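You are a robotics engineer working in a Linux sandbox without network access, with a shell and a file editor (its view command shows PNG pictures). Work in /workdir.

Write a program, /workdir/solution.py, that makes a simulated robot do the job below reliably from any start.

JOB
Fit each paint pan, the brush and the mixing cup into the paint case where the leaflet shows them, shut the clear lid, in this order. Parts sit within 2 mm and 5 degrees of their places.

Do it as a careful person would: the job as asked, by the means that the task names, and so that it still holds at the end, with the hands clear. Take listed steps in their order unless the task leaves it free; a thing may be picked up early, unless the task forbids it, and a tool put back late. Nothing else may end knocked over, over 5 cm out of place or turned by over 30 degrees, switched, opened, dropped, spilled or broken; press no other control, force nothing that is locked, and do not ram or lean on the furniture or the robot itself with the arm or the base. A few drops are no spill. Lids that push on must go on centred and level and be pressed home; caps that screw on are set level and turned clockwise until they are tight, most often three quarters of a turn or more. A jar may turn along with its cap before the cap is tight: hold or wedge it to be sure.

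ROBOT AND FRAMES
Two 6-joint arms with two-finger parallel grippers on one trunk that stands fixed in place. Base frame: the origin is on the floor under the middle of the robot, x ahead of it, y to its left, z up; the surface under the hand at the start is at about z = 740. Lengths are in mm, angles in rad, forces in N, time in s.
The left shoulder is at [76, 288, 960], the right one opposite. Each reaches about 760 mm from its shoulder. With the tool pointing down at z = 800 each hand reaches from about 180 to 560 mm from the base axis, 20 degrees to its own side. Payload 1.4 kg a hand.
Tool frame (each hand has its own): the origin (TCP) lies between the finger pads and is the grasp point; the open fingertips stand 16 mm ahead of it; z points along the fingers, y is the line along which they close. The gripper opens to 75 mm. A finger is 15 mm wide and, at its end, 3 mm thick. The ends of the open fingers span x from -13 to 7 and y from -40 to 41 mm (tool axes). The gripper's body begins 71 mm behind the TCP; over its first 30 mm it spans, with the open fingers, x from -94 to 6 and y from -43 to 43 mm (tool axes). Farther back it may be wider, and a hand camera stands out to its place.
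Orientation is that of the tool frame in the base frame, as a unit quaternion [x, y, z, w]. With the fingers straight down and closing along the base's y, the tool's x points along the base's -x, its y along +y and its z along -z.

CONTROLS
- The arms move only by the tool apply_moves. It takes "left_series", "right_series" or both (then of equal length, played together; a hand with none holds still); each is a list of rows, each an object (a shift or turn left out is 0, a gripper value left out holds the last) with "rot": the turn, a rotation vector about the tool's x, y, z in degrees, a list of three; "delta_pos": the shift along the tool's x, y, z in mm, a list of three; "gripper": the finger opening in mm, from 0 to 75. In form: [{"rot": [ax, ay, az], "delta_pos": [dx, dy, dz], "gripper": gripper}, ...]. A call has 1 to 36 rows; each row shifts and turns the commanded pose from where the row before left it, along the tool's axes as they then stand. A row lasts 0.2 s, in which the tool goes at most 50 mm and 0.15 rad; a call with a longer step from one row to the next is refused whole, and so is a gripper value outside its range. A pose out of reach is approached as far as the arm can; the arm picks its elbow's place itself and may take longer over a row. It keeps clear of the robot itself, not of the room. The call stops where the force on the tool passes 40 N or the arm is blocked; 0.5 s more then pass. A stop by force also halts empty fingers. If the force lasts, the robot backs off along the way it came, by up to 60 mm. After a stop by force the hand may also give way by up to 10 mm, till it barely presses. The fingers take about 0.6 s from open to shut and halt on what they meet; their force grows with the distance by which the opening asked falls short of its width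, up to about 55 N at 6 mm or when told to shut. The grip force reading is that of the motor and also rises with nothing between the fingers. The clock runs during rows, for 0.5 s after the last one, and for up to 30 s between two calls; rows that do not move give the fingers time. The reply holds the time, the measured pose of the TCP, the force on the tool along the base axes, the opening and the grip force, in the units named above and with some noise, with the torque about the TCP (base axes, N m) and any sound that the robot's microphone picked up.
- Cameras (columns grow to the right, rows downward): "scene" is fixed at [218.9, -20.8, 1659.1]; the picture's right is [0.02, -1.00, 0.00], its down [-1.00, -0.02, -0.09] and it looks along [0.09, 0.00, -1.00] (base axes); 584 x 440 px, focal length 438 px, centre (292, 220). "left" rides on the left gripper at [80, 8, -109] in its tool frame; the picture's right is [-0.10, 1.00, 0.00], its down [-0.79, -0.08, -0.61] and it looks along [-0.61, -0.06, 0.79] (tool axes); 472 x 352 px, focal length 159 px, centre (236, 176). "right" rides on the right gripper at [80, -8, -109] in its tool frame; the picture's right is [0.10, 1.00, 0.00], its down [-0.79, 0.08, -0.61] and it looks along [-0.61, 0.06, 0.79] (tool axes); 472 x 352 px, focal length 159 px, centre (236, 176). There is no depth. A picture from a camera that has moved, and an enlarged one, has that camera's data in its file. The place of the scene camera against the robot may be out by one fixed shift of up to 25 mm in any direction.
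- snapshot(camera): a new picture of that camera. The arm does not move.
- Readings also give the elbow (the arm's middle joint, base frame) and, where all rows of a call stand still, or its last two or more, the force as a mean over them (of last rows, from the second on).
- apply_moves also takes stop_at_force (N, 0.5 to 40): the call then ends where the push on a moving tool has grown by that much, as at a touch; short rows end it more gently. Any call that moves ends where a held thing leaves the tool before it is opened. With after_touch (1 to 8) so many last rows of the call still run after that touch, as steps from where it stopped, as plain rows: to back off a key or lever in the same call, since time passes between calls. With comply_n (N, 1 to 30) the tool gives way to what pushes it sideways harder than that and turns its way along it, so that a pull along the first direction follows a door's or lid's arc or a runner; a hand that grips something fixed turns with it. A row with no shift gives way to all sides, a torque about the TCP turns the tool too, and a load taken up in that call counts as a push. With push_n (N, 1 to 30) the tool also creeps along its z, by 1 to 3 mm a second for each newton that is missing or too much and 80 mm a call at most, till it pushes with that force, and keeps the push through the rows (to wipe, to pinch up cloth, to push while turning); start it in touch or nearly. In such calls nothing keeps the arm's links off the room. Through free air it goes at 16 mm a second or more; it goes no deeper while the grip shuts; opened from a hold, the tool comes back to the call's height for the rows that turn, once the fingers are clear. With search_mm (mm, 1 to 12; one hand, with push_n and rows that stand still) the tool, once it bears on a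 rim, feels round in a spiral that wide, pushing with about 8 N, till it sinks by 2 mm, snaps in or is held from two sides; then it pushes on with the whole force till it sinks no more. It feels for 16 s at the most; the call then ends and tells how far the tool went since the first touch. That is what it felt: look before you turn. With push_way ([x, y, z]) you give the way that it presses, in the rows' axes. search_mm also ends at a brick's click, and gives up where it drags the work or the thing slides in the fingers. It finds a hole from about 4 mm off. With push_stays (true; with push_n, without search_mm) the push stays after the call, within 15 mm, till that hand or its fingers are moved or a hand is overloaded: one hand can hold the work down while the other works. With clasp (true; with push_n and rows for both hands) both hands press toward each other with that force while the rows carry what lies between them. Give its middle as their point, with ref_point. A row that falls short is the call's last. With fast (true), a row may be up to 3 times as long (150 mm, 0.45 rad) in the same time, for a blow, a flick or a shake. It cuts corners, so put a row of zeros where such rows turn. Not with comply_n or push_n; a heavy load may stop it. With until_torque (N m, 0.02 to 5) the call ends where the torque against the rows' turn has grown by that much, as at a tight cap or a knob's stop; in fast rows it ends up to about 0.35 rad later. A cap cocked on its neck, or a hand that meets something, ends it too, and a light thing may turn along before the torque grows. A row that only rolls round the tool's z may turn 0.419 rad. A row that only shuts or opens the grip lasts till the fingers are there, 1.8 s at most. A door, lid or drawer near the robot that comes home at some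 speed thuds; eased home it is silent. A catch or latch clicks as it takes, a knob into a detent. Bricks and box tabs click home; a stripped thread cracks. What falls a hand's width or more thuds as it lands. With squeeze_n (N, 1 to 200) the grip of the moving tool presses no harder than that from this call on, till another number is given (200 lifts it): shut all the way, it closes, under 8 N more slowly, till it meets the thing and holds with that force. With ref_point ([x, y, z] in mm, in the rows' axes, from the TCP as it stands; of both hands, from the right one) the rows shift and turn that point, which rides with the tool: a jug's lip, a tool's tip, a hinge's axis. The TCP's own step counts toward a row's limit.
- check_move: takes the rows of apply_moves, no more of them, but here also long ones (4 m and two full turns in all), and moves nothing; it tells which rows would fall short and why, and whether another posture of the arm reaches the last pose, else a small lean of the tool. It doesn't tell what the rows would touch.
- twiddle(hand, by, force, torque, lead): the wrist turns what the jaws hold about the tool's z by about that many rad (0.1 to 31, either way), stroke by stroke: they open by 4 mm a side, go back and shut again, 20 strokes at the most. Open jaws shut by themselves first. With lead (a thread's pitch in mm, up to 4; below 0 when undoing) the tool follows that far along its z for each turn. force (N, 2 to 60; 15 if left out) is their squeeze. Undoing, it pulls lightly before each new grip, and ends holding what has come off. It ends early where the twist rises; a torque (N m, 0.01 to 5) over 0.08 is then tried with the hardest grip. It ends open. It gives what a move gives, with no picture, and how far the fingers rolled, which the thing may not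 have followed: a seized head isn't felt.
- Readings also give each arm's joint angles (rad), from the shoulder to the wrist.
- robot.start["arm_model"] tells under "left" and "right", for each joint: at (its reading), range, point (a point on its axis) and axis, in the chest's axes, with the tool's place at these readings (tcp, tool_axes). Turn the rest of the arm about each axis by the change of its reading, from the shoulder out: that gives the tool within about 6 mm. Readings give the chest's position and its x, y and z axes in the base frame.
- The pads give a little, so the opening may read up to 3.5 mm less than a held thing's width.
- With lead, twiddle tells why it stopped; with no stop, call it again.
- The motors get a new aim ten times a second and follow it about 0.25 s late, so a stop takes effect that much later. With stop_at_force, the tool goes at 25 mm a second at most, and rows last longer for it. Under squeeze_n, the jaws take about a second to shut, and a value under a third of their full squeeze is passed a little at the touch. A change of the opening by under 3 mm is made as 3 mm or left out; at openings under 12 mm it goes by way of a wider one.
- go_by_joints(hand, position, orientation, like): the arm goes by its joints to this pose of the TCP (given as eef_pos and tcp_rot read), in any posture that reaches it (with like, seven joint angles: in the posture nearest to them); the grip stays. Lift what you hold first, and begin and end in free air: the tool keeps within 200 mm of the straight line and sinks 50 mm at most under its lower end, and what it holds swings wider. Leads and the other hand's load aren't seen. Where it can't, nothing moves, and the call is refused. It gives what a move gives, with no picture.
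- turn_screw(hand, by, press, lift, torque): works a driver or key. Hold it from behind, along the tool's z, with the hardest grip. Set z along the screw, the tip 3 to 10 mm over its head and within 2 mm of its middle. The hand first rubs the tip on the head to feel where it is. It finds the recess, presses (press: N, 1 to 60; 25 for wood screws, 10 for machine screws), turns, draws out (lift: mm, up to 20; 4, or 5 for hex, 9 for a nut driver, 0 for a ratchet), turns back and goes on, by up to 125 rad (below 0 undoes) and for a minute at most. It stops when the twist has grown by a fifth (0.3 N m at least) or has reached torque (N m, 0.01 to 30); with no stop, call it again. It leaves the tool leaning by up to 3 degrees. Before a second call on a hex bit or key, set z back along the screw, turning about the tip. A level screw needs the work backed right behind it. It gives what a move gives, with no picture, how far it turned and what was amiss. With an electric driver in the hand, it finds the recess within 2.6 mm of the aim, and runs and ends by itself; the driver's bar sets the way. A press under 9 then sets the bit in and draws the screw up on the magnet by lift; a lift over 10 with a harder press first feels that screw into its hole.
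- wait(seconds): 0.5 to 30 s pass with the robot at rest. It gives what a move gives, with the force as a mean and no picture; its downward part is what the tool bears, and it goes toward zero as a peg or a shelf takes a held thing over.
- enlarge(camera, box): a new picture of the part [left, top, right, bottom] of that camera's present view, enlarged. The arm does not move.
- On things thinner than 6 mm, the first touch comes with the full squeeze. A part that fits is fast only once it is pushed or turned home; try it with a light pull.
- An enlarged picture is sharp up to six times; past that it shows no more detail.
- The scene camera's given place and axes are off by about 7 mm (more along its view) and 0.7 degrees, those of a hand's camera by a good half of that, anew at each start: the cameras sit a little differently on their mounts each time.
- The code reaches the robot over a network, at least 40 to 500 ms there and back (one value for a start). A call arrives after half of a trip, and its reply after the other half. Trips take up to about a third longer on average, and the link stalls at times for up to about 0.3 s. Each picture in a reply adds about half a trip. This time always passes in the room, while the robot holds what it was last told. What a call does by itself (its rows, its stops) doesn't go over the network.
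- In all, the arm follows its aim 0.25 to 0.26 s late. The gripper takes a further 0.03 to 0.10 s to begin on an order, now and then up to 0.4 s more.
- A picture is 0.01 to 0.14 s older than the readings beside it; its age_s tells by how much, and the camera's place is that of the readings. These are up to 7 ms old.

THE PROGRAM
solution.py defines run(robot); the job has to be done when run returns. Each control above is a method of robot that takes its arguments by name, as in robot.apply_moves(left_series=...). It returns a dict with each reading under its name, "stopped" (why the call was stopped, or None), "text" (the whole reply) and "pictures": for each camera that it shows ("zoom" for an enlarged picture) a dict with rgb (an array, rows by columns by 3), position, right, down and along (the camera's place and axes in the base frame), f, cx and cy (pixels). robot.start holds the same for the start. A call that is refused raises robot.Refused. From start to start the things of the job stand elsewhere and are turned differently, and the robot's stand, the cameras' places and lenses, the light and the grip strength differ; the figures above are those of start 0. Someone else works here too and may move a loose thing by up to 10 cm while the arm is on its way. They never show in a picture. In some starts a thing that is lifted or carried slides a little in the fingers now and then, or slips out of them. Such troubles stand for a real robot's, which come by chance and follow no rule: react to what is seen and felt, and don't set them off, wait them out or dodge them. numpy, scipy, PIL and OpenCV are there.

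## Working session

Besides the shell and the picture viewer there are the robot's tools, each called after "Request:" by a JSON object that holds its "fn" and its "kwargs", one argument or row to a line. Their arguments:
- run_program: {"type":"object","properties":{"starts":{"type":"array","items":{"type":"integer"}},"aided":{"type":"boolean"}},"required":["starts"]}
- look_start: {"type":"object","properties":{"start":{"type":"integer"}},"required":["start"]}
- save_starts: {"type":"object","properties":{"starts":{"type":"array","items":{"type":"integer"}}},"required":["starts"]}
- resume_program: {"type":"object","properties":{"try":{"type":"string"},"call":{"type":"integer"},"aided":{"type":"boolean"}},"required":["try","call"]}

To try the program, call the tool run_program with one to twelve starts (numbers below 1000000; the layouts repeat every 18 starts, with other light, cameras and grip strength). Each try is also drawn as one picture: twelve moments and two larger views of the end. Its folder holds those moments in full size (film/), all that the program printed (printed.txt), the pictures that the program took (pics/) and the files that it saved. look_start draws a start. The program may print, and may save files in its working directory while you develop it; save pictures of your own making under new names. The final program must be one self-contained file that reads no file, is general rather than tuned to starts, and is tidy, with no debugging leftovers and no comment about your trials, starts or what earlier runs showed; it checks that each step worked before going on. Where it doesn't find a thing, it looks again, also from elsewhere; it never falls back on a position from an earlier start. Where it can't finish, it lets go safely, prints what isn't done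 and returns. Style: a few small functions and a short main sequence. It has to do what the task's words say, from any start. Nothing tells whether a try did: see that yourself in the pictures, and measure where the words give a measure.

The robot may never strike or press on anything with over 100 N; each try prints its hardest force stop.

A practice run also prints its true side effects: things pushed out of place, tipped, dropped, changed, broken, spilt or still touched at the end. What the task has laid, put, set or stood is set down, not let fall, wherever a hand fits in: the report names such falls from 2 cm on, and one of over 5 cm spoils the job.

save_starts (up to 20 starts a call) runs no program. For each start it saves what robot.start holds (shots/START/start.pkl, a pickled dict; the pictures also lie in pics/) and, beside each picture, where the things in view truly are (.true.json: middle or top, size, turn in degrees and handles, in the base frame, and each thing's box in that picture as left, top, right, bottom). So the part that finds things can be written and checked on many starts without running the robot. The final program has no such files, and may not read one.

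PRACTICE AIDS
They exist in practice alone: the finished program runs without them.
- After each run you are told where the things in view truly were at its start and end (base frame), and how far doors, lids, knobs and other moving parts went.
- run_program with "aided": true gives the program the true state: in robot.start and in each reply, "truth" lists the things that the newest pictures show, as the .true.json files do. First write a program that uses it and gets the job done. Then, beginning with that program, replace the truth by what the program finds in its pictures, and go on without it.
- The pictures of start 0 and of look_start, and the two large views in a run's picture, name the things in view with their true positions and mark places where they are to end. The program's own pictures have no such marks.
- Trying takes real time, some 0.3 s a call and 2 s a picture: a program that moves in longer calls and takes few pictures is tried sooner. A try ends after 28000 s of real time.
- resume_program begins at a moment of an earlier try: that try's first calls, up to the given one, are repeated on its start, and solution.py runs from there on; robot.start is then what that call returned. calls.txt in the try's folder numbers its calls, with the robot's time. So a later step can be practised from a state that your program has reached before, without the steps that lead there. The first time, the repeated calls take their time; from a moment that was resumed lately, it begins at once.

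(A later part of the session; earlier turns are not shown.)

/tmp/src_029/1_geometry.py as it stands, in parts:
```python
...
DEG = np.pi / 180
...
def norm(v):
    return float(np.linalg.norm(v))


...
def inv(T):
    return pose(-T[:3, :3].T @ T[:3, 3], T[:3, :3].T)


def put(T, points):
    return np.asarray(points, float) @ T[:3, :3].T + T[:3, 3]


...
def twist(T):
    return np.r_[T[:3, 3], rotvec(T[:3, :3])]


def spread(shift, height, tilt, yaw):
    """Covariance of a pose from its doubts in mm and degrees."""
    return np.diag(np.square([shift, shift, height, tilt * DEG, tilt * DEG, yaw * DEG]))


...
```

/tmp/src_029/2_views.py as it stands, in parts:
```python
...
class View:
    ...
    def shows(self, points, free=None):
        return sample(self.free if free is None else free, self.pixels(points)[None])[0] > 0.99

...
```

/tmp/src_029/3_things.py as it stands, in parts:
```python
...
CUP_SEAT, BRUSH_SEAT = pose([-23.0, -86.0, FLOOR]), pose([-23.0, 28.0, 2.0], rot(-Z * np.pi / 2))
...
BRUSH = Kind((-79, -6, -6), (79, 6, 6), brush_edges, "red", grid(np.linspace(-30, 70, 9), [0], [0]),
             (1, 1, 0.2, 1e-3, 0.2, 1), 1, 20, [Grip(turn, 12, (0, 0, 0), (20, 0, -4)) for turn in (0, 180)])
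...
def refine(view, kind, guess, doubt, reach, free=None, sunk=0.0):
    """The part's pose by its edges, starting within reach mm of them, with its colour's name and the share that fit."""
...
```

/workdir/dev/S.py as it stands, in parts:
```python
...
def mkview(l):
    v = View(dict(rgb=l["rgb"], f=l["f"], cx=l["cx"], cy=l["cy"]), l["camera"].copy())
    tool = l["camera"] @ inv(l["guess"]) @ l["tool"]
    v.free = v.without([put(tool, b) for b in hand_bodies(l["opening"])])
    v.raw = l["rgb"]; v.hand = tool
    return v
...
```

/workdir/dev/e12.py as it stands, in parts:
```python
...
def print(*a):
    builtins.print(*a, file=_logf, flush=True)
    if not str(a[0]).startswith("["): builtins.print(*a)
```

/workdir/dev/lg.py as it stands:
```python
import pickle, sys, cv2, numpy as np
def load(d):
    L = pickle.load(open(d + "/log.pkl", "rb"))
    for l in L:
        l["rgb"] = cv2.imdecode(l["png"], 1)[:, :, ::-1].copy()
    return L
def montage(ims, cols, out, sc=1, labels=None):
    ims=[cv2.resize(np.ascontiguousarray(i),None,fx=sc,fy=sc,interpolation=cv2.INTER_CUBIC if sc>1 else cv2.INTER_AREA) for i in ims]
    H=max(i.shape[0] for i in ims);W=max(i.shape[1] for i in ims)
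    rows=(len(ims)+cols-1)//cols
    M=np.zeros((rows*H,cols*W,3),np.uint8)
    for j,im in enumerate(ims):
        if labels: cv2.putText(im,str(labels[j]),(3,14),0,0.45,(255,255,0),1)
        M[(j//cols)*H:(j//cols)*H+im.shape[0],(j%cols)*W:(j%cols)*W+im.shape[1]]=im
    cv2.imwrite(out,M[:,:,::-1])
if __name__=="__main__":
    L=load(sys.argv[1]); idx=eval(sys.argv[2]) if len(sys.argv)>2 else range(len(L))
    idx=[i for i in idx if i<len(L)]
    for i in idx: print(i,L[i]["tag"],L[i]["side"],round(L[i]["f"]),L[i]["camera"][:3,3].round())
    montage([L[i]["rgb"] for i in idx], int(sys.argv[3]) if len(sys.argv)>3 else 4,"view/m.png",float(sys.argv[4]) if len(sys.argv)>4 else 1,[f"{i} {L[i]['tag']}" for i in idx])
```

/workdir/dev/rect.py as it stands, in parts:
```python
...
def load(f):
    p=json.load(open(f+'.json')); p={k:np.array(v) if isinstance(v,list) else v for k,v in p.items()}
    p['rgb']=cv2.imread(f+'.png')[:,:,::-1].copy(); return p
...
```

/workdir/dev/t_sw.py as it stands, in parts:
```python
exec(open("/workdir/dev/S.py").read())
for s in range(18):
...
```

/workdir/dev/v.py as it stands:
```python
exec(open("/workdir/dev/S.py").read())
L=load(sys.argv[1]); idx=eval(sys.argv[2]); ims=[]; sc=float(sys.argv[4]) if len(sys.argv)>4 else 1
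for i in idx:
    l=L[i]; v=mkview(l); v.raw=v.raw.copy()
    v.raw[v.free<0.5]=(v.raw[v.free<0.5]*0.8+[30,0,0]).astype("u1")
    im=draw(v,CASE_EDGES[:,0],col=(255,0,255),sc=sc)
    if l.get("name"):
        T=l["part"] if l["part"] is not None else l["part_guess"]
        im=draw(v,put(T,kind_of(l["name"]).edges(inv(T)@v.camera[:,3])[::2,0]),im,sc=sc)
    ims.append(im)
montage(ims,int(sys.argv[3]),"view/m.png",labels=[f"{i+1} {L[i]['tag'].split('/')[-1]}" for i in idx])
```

Request:
{"fn": "run_program", "kwargs": {
  "starts": [59,23],
  "aided": true
}}

```text
start 59: the program ran to its end; ended at 352 s after 94 calls; force stops 0; side effects: none; picture: runs/032_start59/film.png
truly, at the start (base frame, mm): red paint pan middle [338.0, -190.0, 747.0], turned -169.0 degrees; orange paint pan middle [285.0, 299.0, 747.0], turned 119.0 degrees; yellow paint pan middle [461.0, -303.0, 747.0], turned 62.0 degrees; green paint pan middle [566.0, 20.0, 747.0], turned 171.0 degrees; blue paint pan middle [536.0, 287.0, 747.0], turned -50.0 degrees; purple paint pan middle [594.0, -80.0, 747.0], turned -57.0 degrees; brown paint pan middle [343.0, 97.0, 747.0], turned 169.0 degrees; black paint pan middle [379.0, 173.0, 747.0], turned 90.0 degrees; paint brush middle [504.0, 199.0, 746.0], turned 176.0 degrees; mixing cup middle [450.0, -216.0, 748.0], turned 144.0 degrees; clear lid middle [551.0, 0.0, 787.0], turned to 130.0 degrees (shut 0.0, open 130.0); paint case middle [465.0, 0.0, 749.0], turned -90.0 degrees; leaflet middle [734.0, 0.0, 873.0], turned -90.0 degrees
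truly, at the end (base frame, mm): red paint pan middle [338.0, -190.0, 747.0], turned -169.0 degrees; orange paint pan middle [285.0, 299.0, 747.0], turned 119.0 degrees; yellow paint pan middle [461.0, -303.0, 747.0], turned 62.0 degrees; green paint pan middle [566.0, 20.0, 747.0], turned 171.0 degrees; blue paint pan middle [536.0, 287.0, 747.0], turned -50.0 degrees; purple paint pan middle [594.0, -80.0, 747.0], turned -57.0 degrees; brown paint pan middle [343.0, 97.0, 747.0], turned 169.0 degrees; black paint pan middle [379.0, 173.0, 747.0], turned 90.0 degrees; paint brush middle [504.0, 199.0, 746.0], turned 176.0 degrees; mixing cup middle [450.0, -216.0, 748.0], turned 144.0 degrees; clear lid middle [551.0, 0.0, 787.0], turned to 130.0 degrees (shut 0.0, open 130.0)
truly, parts that move: clear lid turns from 0 (shut) to 130 (open) degrees: 130 at the start, 2.6 to 130 on the way, 130 at the end
Gave up: lid only. Not done: red, orange, yellow, green, blue, purple, brown, black, brush, cup, lid.

start 23: the program ran to its end; ended at 325 s after 97 calls; force stops 0; side effects: none; picture: runs/032_start23/film.png
truly, at the start (base frame, mm): red paint pan middle [338.0, -190.0, 747.0], turned -169.0 degrees; orange paint pan middle [285.0, 299.0, 747.0], turned 119.0 degrees; yellow paint pan middle [461.0, -303.0, 747.0], turned 62.0 degrees; green paint pan middle [566.0, 20.0, 747.0], turned 171.0 degrees; blue paint pan middle [536.0, 287.0, 747.0], turned -50.0 degrees; purple paint pan middle [594.0, -80.0, 747.0], turned -57.0 degrees; brown paint pan middle [343.0, 97.0, 747.0], turned 169.0 degrees; black paint pan middle [379.0, 173.0, 747.0], turned 90.0 degrees; paint brush middle [504.0, 199.0, 746.0], turned 176.0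 degrees; mixing cup middle [450.0, -216.0, 748.0], turned 144.0 degrees; clear lid middle [551.0, 0.0, 787.0], turned to 130.0 degrees (shut 0.0, open 130.0); paint case middle [465.0, 0.0, 749.0], turned -90.0 degrees
truly, at the end (base frame, mm): red paint pan middle [338.0, -190.0, 747.0], turned -169.0 degrees; orange paint pan middle [285.0, 299.0, 747.0], turned 119.0 degrees; yellow paint pan middle [461.0, -303.0, 747.0], turned 62.0 degrees; green paint pan middle [566.0, 20.0, 747.0], turned 171.0 degrees; blue paint pan middle [536.0, 287.0, 747.0], turned -50.0 degrees; purple paint pan middle [594.0, -80.0, 747.0], turned -57.0 degrees; brown paint pan middle [343.0, 97.0, 747.0], turned 169.0 degrees; black paint pan middle [379.0, 173.0, 747.0], turned 90.0 degrees; paint brush middle [504.0, 199.0, 746.0], turned 176.0 degrees; mixing cup middle [450.0, -216.0, 748.0], turned 144.0 degrees; clear lid middle [551.0, -1.0, 787.0], turned to 130.0 degrees (shut 0.0, open 130.0)
truly, parts that move: clear lid turns from 0 (shut) to 130 (open) degrees: 130 at the start, 2.5 to 130 on the way, 130 at the end
Gave up: lid only. Not done: red, orange, yellow, green, blue, purple, brown, black, brush, cup, lid.
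```

```bash
cd /workdir && for r in runs/032_*; do echo $r; grep -E "up|down|lid" $r/log.txt | cut -c1-200; done
```

```text
runs/032_start23
[131s #17] down right 94 [0.4 1.9 2.3] lid 2.5 case [465.0, -1.0, 749.0] y-90.0 t0 []
[144s #19] lid 2.1 [2.5]
[171s #20] up right 50 [-2.7  3.8  0. ] lid 49.9 case [466.0, 0.0, 749.0] y-90.0 t0 []
[174s #20] up right 70 [-1.5 -0.1 -1.4] lid 73.4 case [466.0, 0.0, 749.0] y-90.0 t0 []
[176s #20] up right 78 [-1.7 -1.1 -2.5] lid 81.9 case [466.0, 0.0, 749.0] y-90.0 t0 []
[178s #20] up right 86 [-1.  -0.9 -2.4] lid 90.6 case [466.0, 0.0, 749.0] y-90.0 t0 []
[179s #20] up right 94 [-1.3 -1.  -1.5] lid 130.0 case [465.0, -1.0, 749.0] y-90.0 t0 []
[181s #20] up right 106 [-2.1 -2.2 -2.6] lid 130.0 case [465.0, -1.0, 749.0] y-90.0 t0 []
[185s #20] up right 122 [2.9 3.8 6.5] lid 130.0 case [465.0, -1.0, 749.0] y-90.0 t0 []
[198s #21] lid 129.5 [130.0]
[233s #22] down right 94 [1.4 1.  2.4] lid 2.5 case [465.0, -1.0, 749.0] y-90.0 t0 []
[252s #24] lid 1.9 [2.5]
[295s #25] up right 122 [4.  4.8 5. ] lid 130.0 case [465.0, 0.0, 749.0] y-90.0 t0 []
[313s #26] lid 129.1 [130.0]
Gave up: lid only. Not done: red, orange, yellow, green, blue, purple, brown, black, brush, cup, lid.
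runs/032_start59
[131s #15] down right 94 [-0.9  0.6  2.2] lid 2.6 case [464.0, 0.0, 749.0] y-90.0 t0 []
[144s #17] lid 1.9 [2.6]
[173s #18] up right 50 [-2.1  2.4  0.3] lid 52.3 case [466.0, 0.0, 749.0] y-90.0 t0 []
[177s #18] up right 70 [-1.1  0.1  0.2] lid 74.0 case [466.0, 0.0, 749.0] y-90.0 t0 []
[180s #18] up right 78 [-0.8  0.9 -0.1] lid 82.1 case [466.0, 0.0, 749.0] y-90.0 t0 []
[182s #18] up right 86 [-0.9  0.9  0.5] lid 130.0 case [465.0, 0.0, 749.0] y-90.0 t0 []
[184s #18] up right 94 [-0.8 -0.1  0.3] lid 130.0 case [465.0, 0.0, 749.0] y-90.0 t0 []
[187s #18] up right 106 [-0.8  0.2  0.4] lid 130.0 case [465.0, 0.0, 749.0] y-90.0 t0 []
[192s #18] up right 122 [ 1.7 -1.3  3.7] lid 130.0 case [465.0, 0.0, 749.0] y-90.0 t0 []
[225s #21] lid 129.4 [130.0]
[267s #22] down right 94 [ 3.  -1.2  0.5] lid 2.6 case [465.0, 0.0, 749.0] y-90.0 t0 []
[285s #24] lid 1.9 [2.6]
[327s #25] up right 122 [0.9 1.5 3.6] lid 130.0 case [465.0, 0.0, 749.0] y-90.0 t0 []
[343s #26] lid 129.1 [130.0]
Gave up: lid only. Not done: red, orange, yellow, green, blue, purple, brown, black, brush, cup, lid.
```

```bash
cd /workdir && cat > dev/t_calf.py <<'E'
import glob,pickle,numpy as np,collections
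for f in sorted(glob.glob("runs/02[89]_*/log.pkl")):
    L=pickle.load(open(f,"rb")); c=collections.Counter(); n=collections.Counter()
    for l in L:
        t=l["tag"].split("/"); t=t[-2] if t[-1] in("close_view","look") else t[-1]
        n[t]+=1; c[t]+=np.allclose(l["camera"],l["guess"])
    print(f[5:16],{t:f"{c[t]}/{n[t]}" for t in n if c[t] and t not in("hover","sight_loose","learn_arm","survey")})
E
python dev/t_calf.py; for r in runs/02[4-9]_*; do echo -n "$r "; grep -E "(in_seat|sight_held) brush" $r/log.txt $r/printed.txt 2>/dev/null| tail -3 | sed -E 's/.*(in_seat|sight_held) brush (\[[^]]*\] yaw [^ ]*).*/\1 \2/' | tr '\n' ' '; echo; done
```

```text
028_start33 {'study_leaflet': '3/4', 'search': '4/6', 'sight_held': '2/22', 'in_seat': '8/23'}
028_start36 {}
028_start38 {'study_leaflet': '1/2', 'search': '2/4', 'sight_held': '3/22', 'in_seat': '1/21'}
028_start40 {'study_leaflet': '1/2', 'sight_held': '1/20'}
028_start44 {'study_leaflet': '3/6', 'search': '11/16', 'insert': '1/10', 'sight_held': '1/20', 'in_seat': '4/21'}
028_start46 {'study_leaflet': '2/4', 'search': '9/16', 'sight_held': '3/24', 'in_seat': '10/24'}
028_start50 {'study_leaflet': '2/4', 'sight_held': '3/26'}
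028_start53 {'study_leaflet': '5/10', 'sight_held': '3/20', 'in_seat': '1/21'}
029_start36 {'study_leaflet': '2/3', 'search': '4/6', 'sight_held': '2/20', 'in_seat': '8/36'}
029_start55 {'study_leaflet': '1/2', 'search': '7/14', 'sight_held': '3/26', 'in_seat': '2/36'}
029_start57 {'study_leaflet': '1/2', 'search': '11/18', 'sight_held': '2/24', 'in_seat': '8/21'}
029_start59 {'study_leaflet': '2/4', 'insert': '24/27', 'sight_held': '48/54', 'lid_angle': '4/6'}
029_start60 {'study_leaflet': '1/2', 'search': '13/22', 'sight_held': '1/30'}
029_start61 {'study_leaflet': '3/6', 'search': '9/16', 'sight_held': '2/20', 'in_seat': '2/21'}
029_start63 {'study_leaflet': '2/4', 'search': '13/20', 'sight_held': '1/34', 'in_seat': '8/21'}
029_start65 {'study_leaflet': '1/2', 'search': '6/10', 'sight_held': '1/20', 'in_seat': '2/21'}
029_start66 {'study_leaflet': '1/2', 'search': '10/16', 'sight_held': '2/20'}
029_start67 {'study_leaflet': '1/2', 'search': '2/4', 'sight_held': '1/24', 'in_seat': '6/21'}
029_start70 {'study_leaflet': '1/2', 'in_seat': '4/21'}
029_start71 {'study_leaflet': '2/4', 'search': '6/12', 'sight_held': '1/20', 'in_seat': '12/53', 'check_seat': '1/7'}
runs/024_start19 sight_held [-23.4  28.3   1.1] yaw -90.1 in_seat [-23.5  27.8   1.9] yaw -90.0 in_seat [-23.7  27.9   2. ] yaw -89.8 
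runs/024_start21 sight_held [-23.5  28.7   0.9] yaw -89.9 in_seat [-23.4  27.9   1.9] yaw -90.0 in_seat [-23.6  28.5   1.8] yaw -89.9 
runs/024_start23 sight_held [-23.2  27.8   1.6] yaw -90.2 in_seat [-23.2  29.    2. ] yaw -90.2 in_seat [-23.2  28.8   2.3] yaw -90.2 
runs/024_start24 in_seat [-22.4  29.6   1.9] yaw -90.2 in_seat [-22.4  29.7   1.9] yaw -90.2 in_seat [-22.6  29.    2.1] yaw -90.2 
runs/025_start25 sight_held [-23.1  27.7   2.1] yaw -90.0 in_seat [-23.6  28.1   2. ] yaw -90.0 in_seat [-23.5  28.3   2. ] yaw -90.0 
runs/025_start27 sight_held [-22.8  28.2   2.4] yaw -89.9 in_seat [-23.2  28.7   1.9] yaw -90.0 in_seat [-23.3  29.2   2. ] yaw -90.0 
runs/025_start29 sight_held [-23.   29.1   1.8] yaw -90.1 in_seat [-22.8  28.5   2. ] yaw -90.2 in_seat [-22.7  27.8   2.2] yaw -90.1 
runs/025_start30 sight_held [-23.1  27.5   2.9] yaw -90.1 in_seat [-23.2  27.8   2.1] yaw -90.2 in_seat [-23.3  27.8   2. ] yaw -90.2 
runs/026_start31 sight_held [-22.8  27.8   3.1] yaw -90.0 in_seat [-23.   28.3   2.1] yaw -90.0 in_seat [-23.   28.2   2.1] yaw -90.0 
runs/026_start32 
runs/026_start33 
runs/026_start34 sight_held [-23.2  27.4   2.7] yaw -90.1 in_seat [-22.7  27.8   2.1] yaw -90.1 in_seat [-22.7  28.    2. ] yaw -90.2 
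runs/027_start32 sight_held [-23.2  28.1   2.1] yaw -90.0 in_seat [-23.1  28.7   1.9] yaw -90.1 in_seat [-23.1  28.8   2. ] yaw -90.1 
runs/027_start33 
runs/028_start33 sight_held [-23.3  28.5   2. ] yaw -90.1 in_seat [-23.3  29.1   2. ] yaw -90.2 in_seat [-23.4  28.4   2.3] yaw -90.1 
runs/028_start36 
runs/028_start38 sight_held [-23.5  27.1   2.7] yaw -90.0 in_seat [-23.6  27.6   2.1] yaw -89.9 in_seat [-23.5  28.1   1.9] yaw -89.9 
runs/028_start40 sight_held [-23.3  29.    2.6] yaw -90.0 in_seat [-22.8  29.2   2.3] yaw -90.0 in_seat [-22.7  29.3   2.2] yaw -90.1 
runs/028_start44 sight_held [-23.2  28.2   2.7] yaw -90.2 in_seat [-22.8  29.    2. ] yaw -90.1 in_seat [-22.7  28.4   2.2] yaw -89.8 
runs/028_start46 sight_held [-23.5  27.6   2.1] yaw -90.1 in_seat [-23.4  28.1   2. ] yaw -90.1 in_seat [-23.4  27.8   2.3] yaw -89.9 
runs/028_start50 sight_held [-23.4  28.    2.5] yaw -89.8 in_seat [-23.5  28.8   2. ] yaw -89.8 in_seat [-23.4  28.9   2.2] yaw -89.9 
runs/028_start53 sight_held [-23.1  29.    3.3] yaw -89.8 in_seat [-23.2  28.3   2. ] yaw -89.8 in_seat [-23.1  29.3   1.8] yaw -89.9 
runs/029_start36 in_seat [-23.2  26.1   2.3] yaw -90.3 in_seat [-23.2  26.    2.3] yaw -90.3 in_seat [-23.2  26.5   1.9] yaw -90.3 
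runs/029_start55 sight_held [-23.   27.5   1.5] yaw -90.1 in_seat [-23.   27.3   1.8] yaw -90.0 in_seat [-23.1  27.    1.9] yaw -90.0 
runs/029_start57 sight_held [-23.4  28.5   2.2] yaw -89.7 in_seat [-23.3  28.5   1.9] yaw -89.8 in_seat [-23.3  27.9   2. ] yaw -89.8 
runs/029_start59 
runs/029_start60 in_seat [-23.6  29.2   2.1] yaw -89.9 in_seat [-23.8  28.9   2. ] yaw -89.6 in_seat [-23.6  28.5   2.3] yaw -89.9 
runs/029_start61 sight_held [-23.5  27.6   2.9] yaw -89.6 in_seat [-23.3  28.5   1.9] yaw -89.8 in_seat [-23.2  28.    2.2] yaw -89.7 
runs/029_start63 sight_held [-23.   28.2   3.4] yaw -90.1 in_seat [-22.9  28.    2. ] yaw -90.0 in_seat [-23.5  27.7   2.3] yaw -90.1 
runs/029_start65 sight_held [-23.3  27.6   2.9] yaw -90.0 in_seat [-23.4  27.8   1.9] yaw -90.0 in_seat [-23.5  26.9   2.2] yaw -90.0 
runs/029_start66 sight_held [-22.8  28.    3. ] yaw -89.9 in_seat [-22.9  28.5   1.9] yaw -90.0 in_seat [-22.8  28.9   2. ] yaw -90.0 
runs/029_start67 sight_held [-23.3  27.5   3.3] yaw -89.5 in_seat [-23.4  28.6   2.1] yaw -89.6 in_seat [-23.6  27.8   2.2] yaw -89.9 
runs/029_start70 sight_held [-22.9  27.8   3.1] yaw -90.4 in_seat [-22.8  28.5   2.2] yaw -90.5 in_seat [-22.9  29.1   2. ] yaw -90.4 
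runs/029_start71 in_seat [-23.5  27.5   2.3] yaw -89.7 in_seat [-23.5  28.4   1.9] yaw -90.0 in_seat [-23.5  28.7   1.9] yaw -90.0 
```

```bash
cd /workdir && for r in 029_start36 029_start71 029_start60; do echo == $r; grep -E "brush|Try" runs/$r/log.txt | cut -c1-170; done; sed -n '/MOVE brush/,/MOVE cup/p' runs/029_start36/log.txt | tail -12 | cut -c1-200; cat start0/pics/000_scene.json | head -c 600; ls start0 start0/pics
```

```text
== 029_start36
[74s #13] search brush
[851s #93] MOVE brush right w12 o28 lean -22 tip -4 [-141. -173.  -10.] -> [-120. -120.  -10.] 135
[865s #95]    sight_loose brush [-140.4 -171.1   -9.6] yaw 177.4 tilt [-0.1  0. ] | guess [-141.3 -173.3  -10. ] sh 1.00 op 28.5 
[872s #96]    sight_loose brush [-139.6 -170.1   -9.7] yaw 177.5 tilt [-0.  0.] | guess [-140.4 -171.1   -9.6] sh 1.00 op 28.5 
[877s #97]    sight_loose brush [-139.7 -170.5   -9.9] yaw 177.4 tilt [-0.  0.] | guess [-139.6 -170.1   -9.7] sh 1.00 op 28.5 
[900s #98] MOVE brush right w12 o28 lean 0 tip -4 [-122. -121.  -10.] -> [-23.  28.   2.] -90
[905s #100]    sight_loose brush [-117.8 -120.6  -10.4] yaw 134.7 tilt [ 0.1 -0.1] | guess [-122.2 -120.8  -10. ] sh 1.00 op 28.0 
[912s #101]    sight_loose brush [-117.4 -120.9  -10.8] yaw 134.7 tilt [ 0.1 -0.1] | guess [-117.8 -120.6  -10.4] sh 1.00 op 28.0 
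[932s #103]    sight_held brush [-19.5  27.3  29.1] yaw -89.9 tilt [-0.7 -0. ] | guess [-18.9  27.6  29.3] sh 0.93 op 11.0 
[942s #104]    sight_held brush [-23.1  27.5   1.9] yaw -90.2 tilt [-0.   0.3] | guess [-22.9  27.5   2. ] sh 0.93 op 11.0 
[949s #105]    in_seat brush [-23.1  27.2   1.8] yaw -90.3 tilt [0.  0.2] | guess [-23.  28.   2.] sh 1.00 op 20.0 
[1017s #122]    in_seat brush [-23.   26.    2.2] yaw -90.0 tilt [ 0.  -0.5] | guess [-23.  28.   2.] sh 0.95 op 75.0 
[1017s #124]    in_seat brush [-23.   25.9   2.2] yaw -89.9 tilt [ 0.  -0.6] | guess [-23.  28.   2.] sh 0.95 op 75.0 
[1032s #126]    in_seat brush [-23.   26.2   2.1] yaw -90.5 tilt [0.  0.5] | guess [-23.  28.   2.] sh 0.95 op 75.0 
[1032s #127]    in_seat brush [-23.   26.2   2.1] yaw -90.5 tilt [0.  0.5] | guess [-23.  28.   2.] sh 0.95 op 75.0 
[1044s #129]    in_seat brush [-23.   26.5   1.9] yaw -90.3 tilt [0. 0.] | guess [-23.  28.   2.] sh 0.99 op 75.0 
[1054s #139]    in_seat brush [-23.2  26.1   2.3] yaw -90.3 tilt [-0.  -0.3] | guess [-23.  28.   2.] sh 1.00 op 75.0 
[1054s #141]    in_seat brush [-23.2  26.    2.3] yaw -90.3 tilt [-0.  -0.3] | guess [-23.  28.   2.] sh 1.00 op 75.0 
[1066s #143]    in_seat brush [-23.2  26.5   1.9] yaw -90.3 tilt [0. 0.] | guess [-23.  28.   2.] sh 1.00 op 75.0 
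== 029_start71
Trying again: the black part can't be gripped where it lies.
[786s #105] MOVE brush left w12 o28 lean 12 tip -4 [-137.  183.  -10.] -> [-23.  28.   2.] -90
[800s #107]    sight_loose brush [-136.7  184.3   -9.9] yaw -35.2 tilt [-0.2  0.1] | guess [-137.3  183.2  -10. ] sh 1.00 op 26.8 
[804s #108]    sight_loose brush [-136.3  183.7   -9.7] yaw -35.3 tilt [-0.3  0.2] | guess [-136.7  184.3   -9.9] sh 0.99 op 26.8 
[809s #109]    sight_loose brush [-136.4  183.8   -9.6] yaw -35.2 tilt [-0.2  0.1] | guess [-136.3  183.7   -9.7] sh 0.99 op 26.8 
[821s #111]    sight_held brush [-24.1  27.9  27.4] yaw -89.7 tilt [0.2 0.1] | guess [-23.7  27.9  27.4] sh 0.97 op 10.8 
[829s #112]    sight_held brush [-22.8  27.5   2.4] yaw -89.9 tilt [0.2 0.5] | guess [-23.   27.6   2.4] sh 0.92 op 10.8 
[835s #113]    in_seat brush [-23.5  27.8   2.2] yaw -90.0 tilt [0.  0.3] | guess [-23.  28.   2.] sh 1.00 op 19.8 
[938s #135]    in_seat brush [-23.5  27.5   2.3] yaw -89.7 tilt [ 0.  -0.3] | guess [-23.  28.   2.] sh 0.95 op 75.0 
[975s #152]    in_seat brush [-23.5  28.4   1.9] yaw -90.0 tilt [-0.   0.3] | guess [-23.  28.   2.] sh 1.00 op 75.0 
[998s #169]    in_seat brush [-23.5  28.7   1.9] yaw -90.0 tilt [-0.   0.5] | guess [-23.  28.   2.] sh 1.00 op 75.0 
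== 029_start60
[942s #117] MOVE brush left w12 o28 lean 22 tip -4 [-110. -192.  -10.] -> [-23.  28.   2.] -90
[949s #119]    sight_loose brush [-108.  -196.7  -10. ] yaw -86.3 tilt [ 0. -0.] | guess [-110.2 -191.9  -10. ] sh 0.88 op 29.2 
[955s #120]    sight_loose brush [-108.5 -197.4   -9.8] yaw -86.2 tilt [ 0.  -0.1] | guess [-108.  -196.7  -10. ] sh 0.88 op 29.2 
[961s #121]    sight_loose brush [-108.5 -197.4   -9.8] yaw -86.2 tilt [ 0. -0.] | guess [-108.5 -197.4   -9.8] sh 0.88 op 29.2 
[967s #122]    sight_loose brush [-108.5 -197.5   -9.7] yaw -86.2 tilt [ 0. -0.] | guess [-108.5 -197.4   -9.8] sh 0.88 op 29.2 
[978s #124]    sight_held brush [-33.4  28.2  18.3] yaw -90.4 tilt [1.7 0.7] | guess [-33.   28.8  17.9] sh 0.95 op 10.7 
[989s #125]    sight_held brush [-23.2  25.5   0.5] yaw -90.2 tilt [-0.3  0.5] | guess [-23.2  24.9  -0.2] sh 0.92 op 10.7 
[994s #127]    sight_held brush [-23.1  25.7  23.6] yaw -90.5 tilt [-0.2 -0. ] | guess [-23.   25.5  23.6] sh 0.93 op 10.7 
[1004s #128]    sight_held brush [-23.   26.5   0.2] yaw -89.9 tilt [-0.2  0.5] | guess [-23.3  26.6   0.2] sh 0.93 op 10.7 
[1009s #130]    sight_held brush [-22.1  26.3  26.2] yaw -90.0 tilt [-0.3 -0.2] | guess [-22.   26.1  26.2] sh 0.92 op 10.7 
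[1019s #131]    sight_held brush [-23.7  28.2   1.3] yaw -89.8 tilt [0.3 0.1] | guess [-24.   27.5   0.6] sh 0.90 op 10.7 
[1027s #132]    in_seat brush [-23.4  30.3   1.9] yaw -89.8 tilt [-0.   0.3] | guess [-23.  28.   2.] sh 1.00 op 19.7 
[1036s #134]    in_seat brush [-23.3  30.4   1.9] yaw -89.8 tilt [-0.   0.2] | guess [-23.  28.   2.] sh 1.00 op 75.0 
[1036s #134] MOVE brush left w12 o20 lean 0 tip -4 [-23.  30.   2.] -> [-23.  28.   2.] -90
[1051s #136]    sight_loose brush [-23.4  30.7   1.9] yaw -89.8 tilt [-0.   0.5] | guess [-23.3  30.4   1.9] sh 1.00 op 21.0 
[1057s #137]    sight_loose brush [-23.5  30.6   1.9] yaw -90.0 tilt [-0.   0.4] | guess [-23.4  30.7   1.9] sh 1.00 op 21.0 
[1064s #139]    sight_held brush [-21.8  27.6  28.3] yaw -90.2 tilt [-0.2  0.4] | guess [-21.6  28.   28.2] sh 0.94 op 10.9 
[1074s #140]    sight_held brush [-23.6  27.8   2. ] yaw -89.9 tilt [0.1 0.3] | guess [-23.4  27.8   2. ] sh 0.92 op 10.9 
[1082s #141]    in_seat brush [-23.6  29.2   2.1] yaw -89.9 tilt [-0.   0.4] | guess [-23.  28.   2.] sh 1.00 op 19.9 
[1090s #143]    in_seat brush [-23.8  28.9   2. ] yaw -89.6 tilt [-0.   0.4] | guess [-23.  28.   2.] sh 1.00 op 74.8 
[1212s #165]    in_seat brush [-23.6  28.5   2.3] yaw -89.9 tilt [ 0.  -0.3] | guess [-23.  28.   2.] sh 0.99 op 74.5 
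[905s #100]    sight_loose brush [-117.8 -120.6  -10.4] yaw 134.7 tilt [ 0.1 -0.1] | guess [-122.2 -120.8  -10. ] sh 1.00 op 28.0 
[910s #100]        lower want [-131.9 -106.4    1.6] got [-131.6 -106.5    1.4] F [0.1, -0.8, 3.1]
[912s #101]    sight_loose brush [-117.4 -120.9  -10.8] yaw 134.7 tilt [ 0.1 -0.1] | guess [-117.8 -120.6  -10.4] sh 1.00 op 28.0 
[932s #103]    sight_held brush [-19.5  27.3  29.1] yaw -89.9 tilt [-0.7 -0. ] | guess [-18.9  27.6  29.3] sh 0.93 op 11.0 
[937s #103]        lower want [-23.  28.   6.] got [-22.3  29.6   7.4] yaw -90.2 tilt [ 0.1 -0.2] F [-0.2, -0.4, 2.0]
[938s #103]        slide_in want [-23.   28.    4.6] got [-23.   27.9   4.4] yaw -90.2 tilt [ 0.1 -0. ] F [1.6, 1.9, 1.9]
[939s #103]        slide_in want [-23.   28.    4.6] got [-23.   27.9   4.4] yaw -90.2 tilt [ 0.1 -0. ] F [1.4, 1.6, 2.7]
[941s #103]        slide_in want [-23.  28.  -1.] got [-23.   28.4   2.2] yaw -90.2 tilt [-0.  -0.1] F [0.7, 0.3, 2.9]
[942s #103]        slide_in want [-23.  28.  -1.] got [-22.8  28.4   2.2] yaw -90.2 tilt [-0.1 -0.1] F [1.8, 0.1, 2.8]
[942s #104]    sight_held brush [-23.1  27.5   1.9] yaw -90.2 tilt [-0.   0.3] | guess [-22.9  27.5   2. ] sh 0.93 op 11.0 
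[949s #105]    in_seat brush [-23.1  27.2   1.8] yaw -90.3 tilt [0.  0.2] | guess [-23.  28.   2.] sh 1.00 op 20.0 
[949s #105] MOVE cup right w32 o48 lean 0 tip 7.5 [ 109. -200.  -16.] -> [-23. -86.  -6.] 0
{"position": [218.9, -20.8, 1659.1], "right": [0.0199, -0.9998, 0.0], "down": [-0.9958, -0.0198, -0.0896], "along": [0.0896, 0.0018, -0.996], "f": 438.1, "cx": 292.0, "cy": 220.0, "age_s": 0.073}start0:
pics

start0/pics:
000_left.json
000_left.png
000_right.json
000_right.png
000_scene.json
000_scene.png
```

```bash
cd /workdir && python dev/v.py runs/029_start36 "[103,104,121,125,128,142]" 3 1.1 && python - <<'E'
import pickle,numpy as np
L=pickle.load(open("/workdir/runs/029_start36/log.pkl","rb"))
for i in (103,104,121,125,128,142): print(i+1, (L[i]["camera"]-L[i]["guess"])[:3,3].round(2), L[i]["camera"][:3,3].round())
E
```

```text
104 [-0.23 -0.94 -0.07] [-12. -78. 131.]
105 [-0.15  0.44 -0.12] [-11. -77. 152.]
122 [ 0.67 -0.02 -0.09] [-109.  -46.  154.]
126 [ 0.03  0.09 -0.11] [-101.   68.  141.]
129 [-0.09 -0.12  0.  ] [-61. -27. 160.]
143 [-0.77 -0.34  0.19] [-12. -32. 168.]
```

View /workdir/view/m.png

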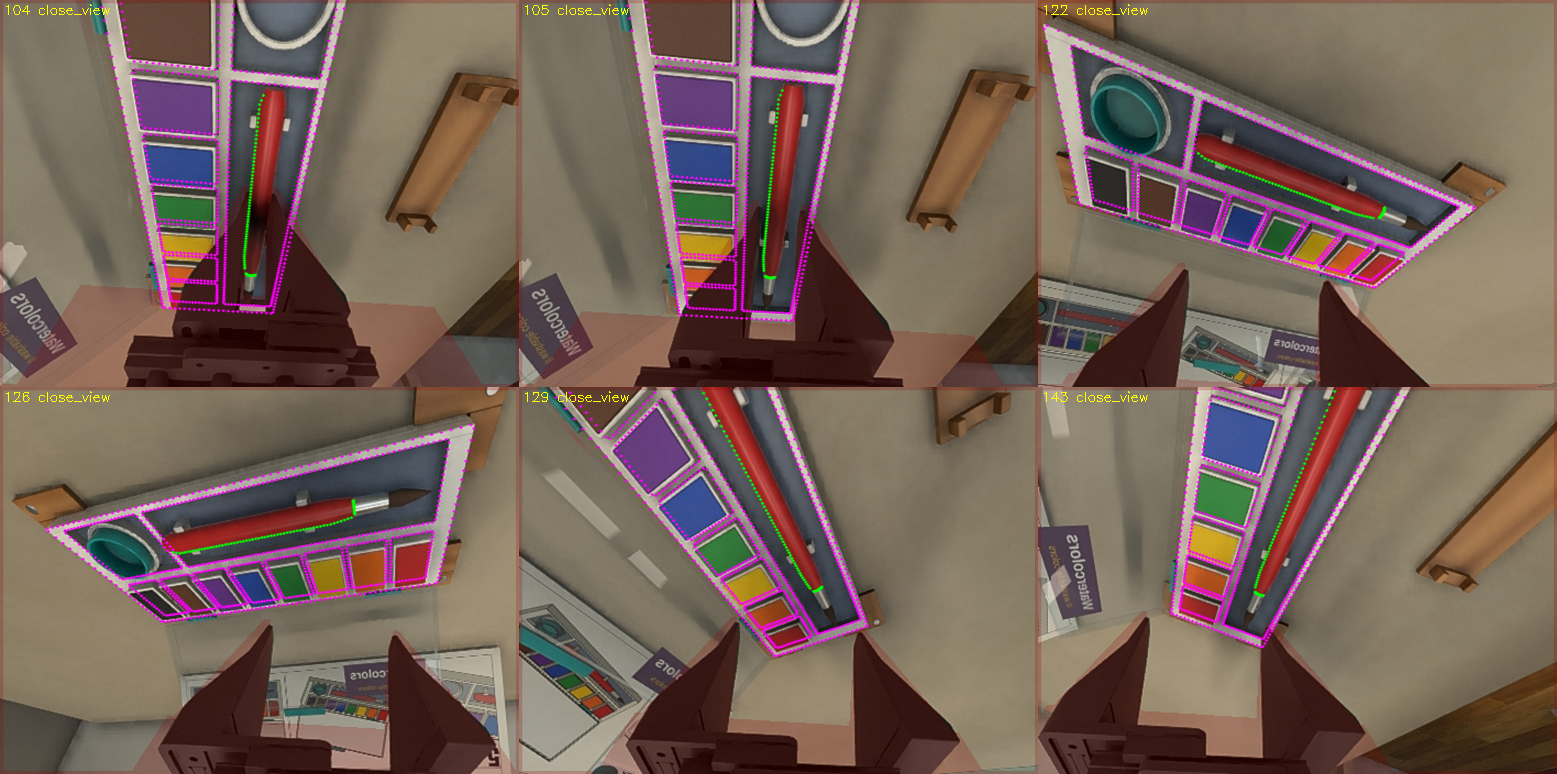

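```bash
cd /workdir && sed -n '/MOVE cup/,/#115/p' runs/029_start36/log.txt | cut -c1-180; cat > dev/t_br.py <<'E'
exec(open("/workdir/dev/S.py").read())
import os
for r in sorted(glob.glob("runs/02[89]_*")):
    L=load(r); out=[]
    idx=[i for i,l in enumerate(L) if l.get("name")=="brush" and "sight_held" in l["tag"]]
    if not idx: continue
    for i in range(idx[-1]+1,len(L)):
        l=L[i]
        if np.allclose(l["camera"],l["guess"]) or l["f"]<200: continue
        v=mkview(l)
        butt=v.shows(put(BRUSH_SEAT,[[83,0,0]]))[0]; fer=v.shows(put(BRUSH_SEAT,[[-42,0,0]]))[0]
        if not(butt or fer): continue
        T,n,sh=refine(v,BRUSH,BRUSH_SEAT,spread(1.5,2,3,2),3)
        if sh>0.7: out.append(f"{T[1,3]:.1f}{'b'*int(butt)}{'f'*int(fer)}({l['camera'][1,3]:.0f}){'L' if l['lid']<1 else ''}")
    print(r[5:]," ".join(out[:16]+out[16:][-2:]))
E
python dev/t_br.py
```

```text
[949s #105] MOVE cup right w32 o48 lean 0 tip 7.5 [ 109. -200.  -16.] -> [-23. -86.  -6.] 0
[954s #105]   route 2 [array([  62., -171.,   60.]), array([ 109., -200.,   44.])] 1.3s
[971s #106]   cal right False [-0.  0. -0.  0.  0.  0.]
[971s #107]    sight_loose cup [ 106.  -203.3  -19.3] yaw -70.8 tilt [0.1 0.5] | guess [ 109.1 -200.3  -16. ] sh 1.00 op 48.0 
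[976s #107]        lower want [ 106.  -203.3    4.2] got [ 107.  -203.     5.6] F [0.7, -0.1, 2.0]
[977s #108]    sight_loose cup [ 107.4 -204.5  -18.5] yaw -70.8 tilt [-0.2  1. ] | guess [ 106.  -203.3  -19.3] sh 1.00 op 48.0 
[983s #108]   route 2 [array([  32., -151.,   43.]), array([-26., -89.,  43.])] 0.6s
[991s #110]    sight_held cup [-22.4 -83.6  20.4] yaw -0.8 tilt [-10.9  -9.2] | guess [-22.7 -84.   20.3] sh 0.98 op 31.5 
[995s #110]        lower want [-21.5 -84.5   1.5] got [-21.7 -86.2   0.4] yaw -1.2 tilt [-10.4 -10.1] F [1.3, -1.0, 3.3]
[997s #110]        slide_in want [-33.6 -84.2   2. ] got [-23.9 -84.1   0.1] yaw -1.0 tilt [ -9.9 -10.6] F [2.3, -0.6, 2.7]
[1000s #110]        slide_in want [-30.2 -98.1  -1.1] got [-23.3 -87.   -1. ] yaw -1.5 tilt [-10.4  -9.1] F [0.2, 0.5, 2.3]
[1002s #110]        slide_in want [-30.2 -93.4  -7. ] got [-22.6 -85.6  -2.8] yaw -1.5 tilt [-10.4  -9.4] F [-1.0, -1.0, 4.4]
[1006s #110]        slide_in want [-25.2 -88.3  -8.4] got [-22.8 -86.1  -7.2] yaw 0.1 tilt [-2.7 -2.6] F [-5.9, -4.6, 1.5]
[1006s #111]   cal right False [ 0.  0. -0.  0.  0.  0.]
[1006s #111]    sight_held cup [-22.5 -86.3  -7.1] yaw -0.1 tilt [-6.4 -2.2] | guess [-22.8 -86.1  -7.2] sh 0.84 op 31.5 
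[1012s #112]    in_seat cup [-23.4 -86.2  -6.8] yaw -0.0 tilt [-2.7 -0.4] | guess [-23.  -86.   -6.5] sh 0.84 op 40.5 
[1017s #114]   cal right False [ 0.  0. -0.  0.  0.  0.]
[1017s #114]    in_seat red [19.2 99.1 -7.1] yaw 90.3 tilt [0.3 0. ] | guess [20.  98.  -6.5] sh 1.00 op 75.0 
[1017s #115]   cal right False [ 0.  0. -0.  0.  0.  0.]
028_start33 29.1bf(84) 28.6b(-49) 28.5b(-37) 28.6b(-37) 28.3bf(-15) 28.3b(-15) 28.3b(-15)
028_start38 27.6bf(84) 29.8b(-113) 30.5b(-91) 27.5b(-156) 28.0f(-81) 28.5b(-81) 28.5b(-81) 28.2bf(-81) 28.7b(-81)
028_start40 29.3bf(-94) 29.0b(-107) 31.3b(-98) 29.1b(-104) 29.0f(-65) 29.0f(-64) 29.5b(-63) 29.4bf(-63) 29.5b(-63) 28.9f(1)L
028_start44 29.0bf(94) 28.5b(-119) 28.6b(-55) 28.7b(-57) 28.7b(-57) 28.4bf(-56) 28.7b(-56) 28.6f(36)L
028_start46 28.2bf(84) 27.7f(31)L 27.8b(-117) 27.9bf(-16) 27.8b(-16) 27.8f(65)L
028_start50 28.8bf(92) 28.7b(-118) 28.9b(-105) 28.9f(-59) 29.0f(-59) 29.0b(-58) 29.0b(-58) 28.9bf(-58) 29.1b(-58) 29.1b(-58) 28.7b(-132) 27.1f(-33)L
028_start53 28.3bf(112) 28.3b(-155) 28.2f(-97) 28.3f(-97) 30.0b(-97) 29.9b(-97) 29.4bf(-97) 29.9b(-97)
029_start36 27.2bf(-77) 29.1b(-121) 28.5b(-109) 26.0bf(-46) 26.0b(-46) 26.0bf(-46) 26.2bf(68) 26.2bf(68) 26.5f(-27) 26.2f(-33) 26.3f(-33) 26.1b(-32) 26.0bf(-32) 26.0bf(-32) 26.5f(-32) 26.2f(18)L
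029_start55 27.2bf(-70) 26.7f(-75) 26.7f(-75) 26.8f(-75) 27.3b(-75) 27.3b(-75) 27.0bf(-74) 27.3b(-75) 26.8f(-58)L
029_start57 28.5bf(-66) 29.0b(-76) 28.5b(-62) 28.4b(-62) 28.0b(-94) 27.9bf(87) 27.6b(87)
029_start60 29.2bf(83) 28.9bf(78) 28.9b(-165) 29.3b(-153) 28.8b(-103) 28.8f(-124) 28.8f(-124) 28.9f(-124) 28.6b(-123) 28.6b(-123) 28.6b(-123) 28.7bf(-123) 28.6b(-123)
029_start61 28.6bf(86) 28.4b(-159) 28.2b(-147) 28.0b(-126) 28.2f(-39) 28.1b(-38) 28.1b(-38) 28.1b(-38) 28.0b(-38) 27.9bf(-38) 28.0b(-38)
029_start63 28.1bf(87) 28.0b(-117) 30.2b(-105) 29.8b(-101) 27.7bf(14) 27.4b(14)
029_start65 27.7bf(-69) 29.8b(-113) 29.1b(-98) 27.2b(-143) 26.9b(-23) 26.9b(-23) 26.9bf(-23) 26.8b(-23)
029_start66 28.5bf(88) 28.4b(-162) 27.1b(-152) 28.3f(-75) 28.4f(-75) 28.7f(-75) 29.2b(-75) 29.2b(-75) 29.2b(-75) 29.2b(-74) 28.9bf(-75) 29.2b(-75)
029_start67 28.6bf(90) 28.0b(-113) 30.3b(-99) 28.1b(-182) 28.0b(-36) 27.9b(-36) 27.9bf(-36) 27.9b(-36) 27.9f(47)L
029_start70 28.6bf(-98) 29.7b(-76) 29.2b(-63) 29.1b(-63) 29.9b(-75) 28.6f(-76) 29.4b(-75) 29.2bf(-75) 29.5b(-75)
029_start71 27.7bf(119) 27.7b(-165) 28.1b(-156) 27.5bf(-31) 27.5b(-30) 27.5b(-30) 27.5b(7) 27.6b(7) 27.9b(-141) 27.7f(-79) 27.9f(-79) 28.8b(-79) 28.7b(-79) 28.6b(-79) 28.6b(-79) 28.3bf(-79) 29.3b(-90) 28.2b(-217)
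```

```bash
cd /workdir && cat > dev/t_insp.py <<'E'
exec(open("/workdir/dev/S.py").read())
for r in sorted(glob.glob("runs/0"+sys.argv[1]+"_*")):
    L=pickle.load(open(r+"/log.pkl","rb")); out=[]
    for i,l in enumerate(L):
        if "in_seat" in l["tag"] and "name" in l:
            if l["part"] is None: out.append(f"#{i+1} {l['name']} None"); continue
            m=twist(inv(l["part_guess"])@l["part"])
            if not(norm(m[:2])<1.6 and abs(m[2])<2.2 and norm(m[3:])<4*DEG):
                out.append(f"#{i+1} {l['name']} {norm(m[:2]):.1f}/{m[2]:.1f}/{norm(m[3:])/DEG:.1f}{'u' if np.allclose(l['camera'],l['guess']) else ''}{'' if l['opening']>70 else 'F'}")
    print(r[5:],"; ".join(out))
E
python dev/t_insp.py "2[4-9]"
```

```text
024_start19 
024_start21 #121 cup 1.6/-1.6/5.4
024_start23 #118 black 3.6/0.6/9.6F; #142 cup 0.4/-0.1/4.3F
024_start24 #140 brush 3.2/0.1/0.2F; #142 brush 3.1/-0.2/0.1; #163 cup 3.0/5.8/5.3F; #168 orange 3.0/3.7/7.7u; #177 orange 2.8/3.5/7.7u; #179 orange 2.0/0.6/3.5u; #180 orange 2.0/0.6/3.5u; #192 brush 1.7/-0.1/0.3; #194 brush 1.8/-0.1/0.4
025_start25 #101 brush 1.7/0.4/0.5; #121 cup 1.7/1.1/2.1F
025_start27 
025_start29 
025_start30 
026_start31 #113 cup 1.8/-1.6/4.8; #114 cup 1.8/-1.4/4.6
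026_start32 
026_start33 
026_start34 
027_start32 #116 brush 2.0/0.4/0.2F; #118 brush 2.1/0.2/0.4
027_start33 
028_start33 #108 brush 2.2/-0.1/0.4F; #110 brush 2.4/0.0/0.4; #135 cup 0.4/-0.6/4.2
028_start36 
028_start38 
028_start40 
028_start44 #120 cup 3.3/-1.8/2.1uF
028_start46 #96 brush 2.5/-0.0/0.3F; #98 brush 2.7/0.1/0.5; #126 yellow 2.0/-0.9/1.0u; #131 black 2.0/-0.4/0.8u
028_start50 #93 brush 1.7/-0.1/0.4F; #95 brush 1.9/0.0/0.5; #123 cup 1.4/-1.3/4.6
028_start53 #95 black 2.3/1.2/0.4uF
029_start36 #122 brush 2.0/0.2/0.5; #124 brush 2.1/0.2/0.6; #126 brush 1.8/0.1/0.7; #127 brush 1.8/0.1/0.7; #139 brush 1.9/0.3/0.4; #141 brush 2.0/0.3/0.4
029_start55 #135 brush 2.3/0.3/0.5; #137 brush 2.3/0.3/0.5; #139 brush 2.1/0.2/0.5; #140 brush 2.1/0.2/0.5; #142 brush 2.0/-0.1/0.1
029_start57 
029_start59 
029_start60 #132 brush 2.3/-0.1/0.4F; #134 brush 2.4/-0.1/0.3; #153 cup 3.5/4.3/2.9F
029_start61 
029_start63 #150 cup 0.2/-0.1/4.1F
029_start65 
029_start66 
029_start67 
029_start70 
029_start71 #100 black 2.6/0.9/0.3uF; #102 black 2.6/0.3/0.1u; #103 black 2.8/-0.3/0.2u; #136 cup 0.6/0.5/4.0; #137 cup 0.6/0.3/4.1; #139 cup 0.7/-0.3/4.1; #140 cup 2.5/-2.1/1.8; #151 black None; #154 black None; #156 black 2.7/1.1/9.0; #157 black 2.7/0.9/8.9; #168 black 6.6/0.1/1.4; #171 black 6.6/0.1/1.4
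```

```bash
cd /workdir && grep -E "#(10[0-5]|13[3-9]|14[0-2]|15[0-9]|16[89]|17[0-9])\]" runs/029_start71/log.txt | grep -vE "red|orange|yellow|green|blue|purple|brown|lower|slide" | cut -c1-130; python dev/v.py runs/029_start71 "[99,101,150,155,167,139]" 3 1.1
```

```text
[770s #100]   cal left False [-0. -0. -0.  0.  0.  0.]
[770s #100]    in_seat black [ 21.2 -95.7  -5.6] yaw 90.2 tilt [-0.1  0.2] | guess [ 20.  -98.   -6.5] sh 1.00 op 32.0 
[774s #101]   cal left False [ 0.  0. -0.  0.  0.  0.]
[774s #102]   cal left False [ 0.  0. -0.  0.  0.  0.]
[774s #102]    in_seat black [ 19.5 -95.4  -6.2] yaw 90.0 tilt [ 0.1 -0.1] | guess [ 20.  -98.   -6.5] sh 1.00 op 75.0 
[774s #103]   cal left False [ 0.  0. -0.  0.  0.  0.]
[774s #103]    in_seat black [ 20.2 -95.2  -6.8] yaw 90.1 tilt [ 0.  -0.2] | guess [ 20.  -98.   -6.5] sh 1.00 op 75.0 
[786s #105]    in_seat black [ 20.  -97.6  -6.8] yaw 90.1 tilt [ 0.  -0.5] | guess [ 20.  -98.   -6.5] sh 1.00 op 75.0 
[786s #105] MOVE brush left w12 o28 lean 12 tip -4 [-137.  183.  -10.] -> [-23.  28.   2.] -90
[938s #133]   cal right False [-0. -0.  0.  0.  0.  0.]
[938s #134]   cal right False [-0. -0.  0.  0.  0.  0.]
[938s #134]    in_seat black [ 20.8 -98.6  -7.5] yaw 90.4 tilt [ 0.1 -0.1] | guess [ 20.  -98.   -6.5] sh 1.00 op 75.0 
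[938s #135]    in_seat brush [-23.5  27.5   2.3] yaw -89.7 tilt [ 0.  -0.3] | guess [-23.  28.   2.] sh 0.95 op 75.0 
[938s #136]    in_seat cup [-23.5 -86.3  -6. ] yaw 0.1 tilt [-3.   2.7] | guess [-23.  -86.   -6.5] sh 0.83 op 75.0 
[938s #137]    in_seat cup [-23.4 -86.4  -6.2] yaw 0.1 tilt [-2.8  3. ] | guess [-23.  -86.   -6.5] sh 0.84 op 75.0 
[946s #139]    in_seat cup [-23.3 -86.7  -6.8] yaw 0.1 tilt [-2.1  3.5] | guess [-23.  -86.   -6.5] sh 0.75 op 75.0 
[946s #140]    in_seat cup [-22.3 -88.4  -8.6] yaw 0.0 tilt [-0.5  1.7] | guess [-23.  -86.   -6.5] sh 0.80 op 75.0 
[969s #142]    in_seat cup [-23.3 -86.3  -6.4] yaw 0.0 tilt [ 1.1 -2.1] | guess [-23.  -86.   -6.5] sh 0.92 op 75.0 
[975s #151]    in_seat black None | guess [ 20.  -98.   -6.5] sh 0.00 op 75.0 
[975s #152]    in_seat brush [-23.5  28.4   1.9] yaw -90.0 tilt [-0.   0.3] | guess [-23.  28.   2.] sh 1.00 op 75.0 
[975s #153]    in_seat cup [-23.3 -85.7  -7.3] yaw -0.0 tilt [-0.5 -3.1] | guess [-23.  -86.   -6.5] sh 1.00 op 75.0 
[975s #154]    in_seat black None | guess [ 20.  -98.   -6.5] sh 0.00 op 75.0 
[984s #155]   cal right True [-4.92 -2.06 -2.09 -0.27  0.84 -0.26]
[984s #156]    in_seat black [ 20.6 -95.4  -5.4] yaw 89.7 tilt [-0.5 -8.9] | guess [ 20.  -98.   -6.5] sh 0.91 op 75.0 
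[984s #157]    in_seat black [ 20.6 -95.3  -5.6] yaw 89.7 tilt [-0.5 -8.9] | guess [ 20.  -98.   -6.5] sh 0.90 op 75.0 
[991s #159]    in_seat black [ 20.1 -98.6  -6.7] yaw 90.2 tilt [-0.1  0.8] | guess [ 20.  -98.   -6.5] sh 1.00 op 75.0 
[998s #168]    in_seat black [ 15.9 -92.8  -6.4] yaw 90.0 tilt [-0.   1.4] | guess [ 20.  -98.   -6.5] sh 0.95 op 75.0 
[998s #169]    in_seat brush [-23.5  28.7   1.9] yaw -90.0 tilt [-0.   0.5] | guess [-23.  28.   2.] sh 1.00 op 75.0 
[998s #170]    in_seat cup [-23.4 -86.5  -7.3] yaw 0.0 tilt [-0.5  0.6] | guess [-23.  -86.   -6.5] sh 0.94 op 75.0 
[998s #171]    in_seat black [ 15.9 -92.8  -6.4] yaw 90.0 tilt [0.  1.4] | guess [ 20.  -98.   -6.5] sh 0.95 op 75.0 
[1007s #173]    in_seat black [ 20.2 -98.3  -7.1] yaw 90.2 tilt [-0.2  1.2] | guess [ 20.  -98.   -6.5] sh 1.00 op 75.0 
[1054s #176] lid 2.0 []
[1082s #178] lid -0.5 []
[1089s #178] end
```

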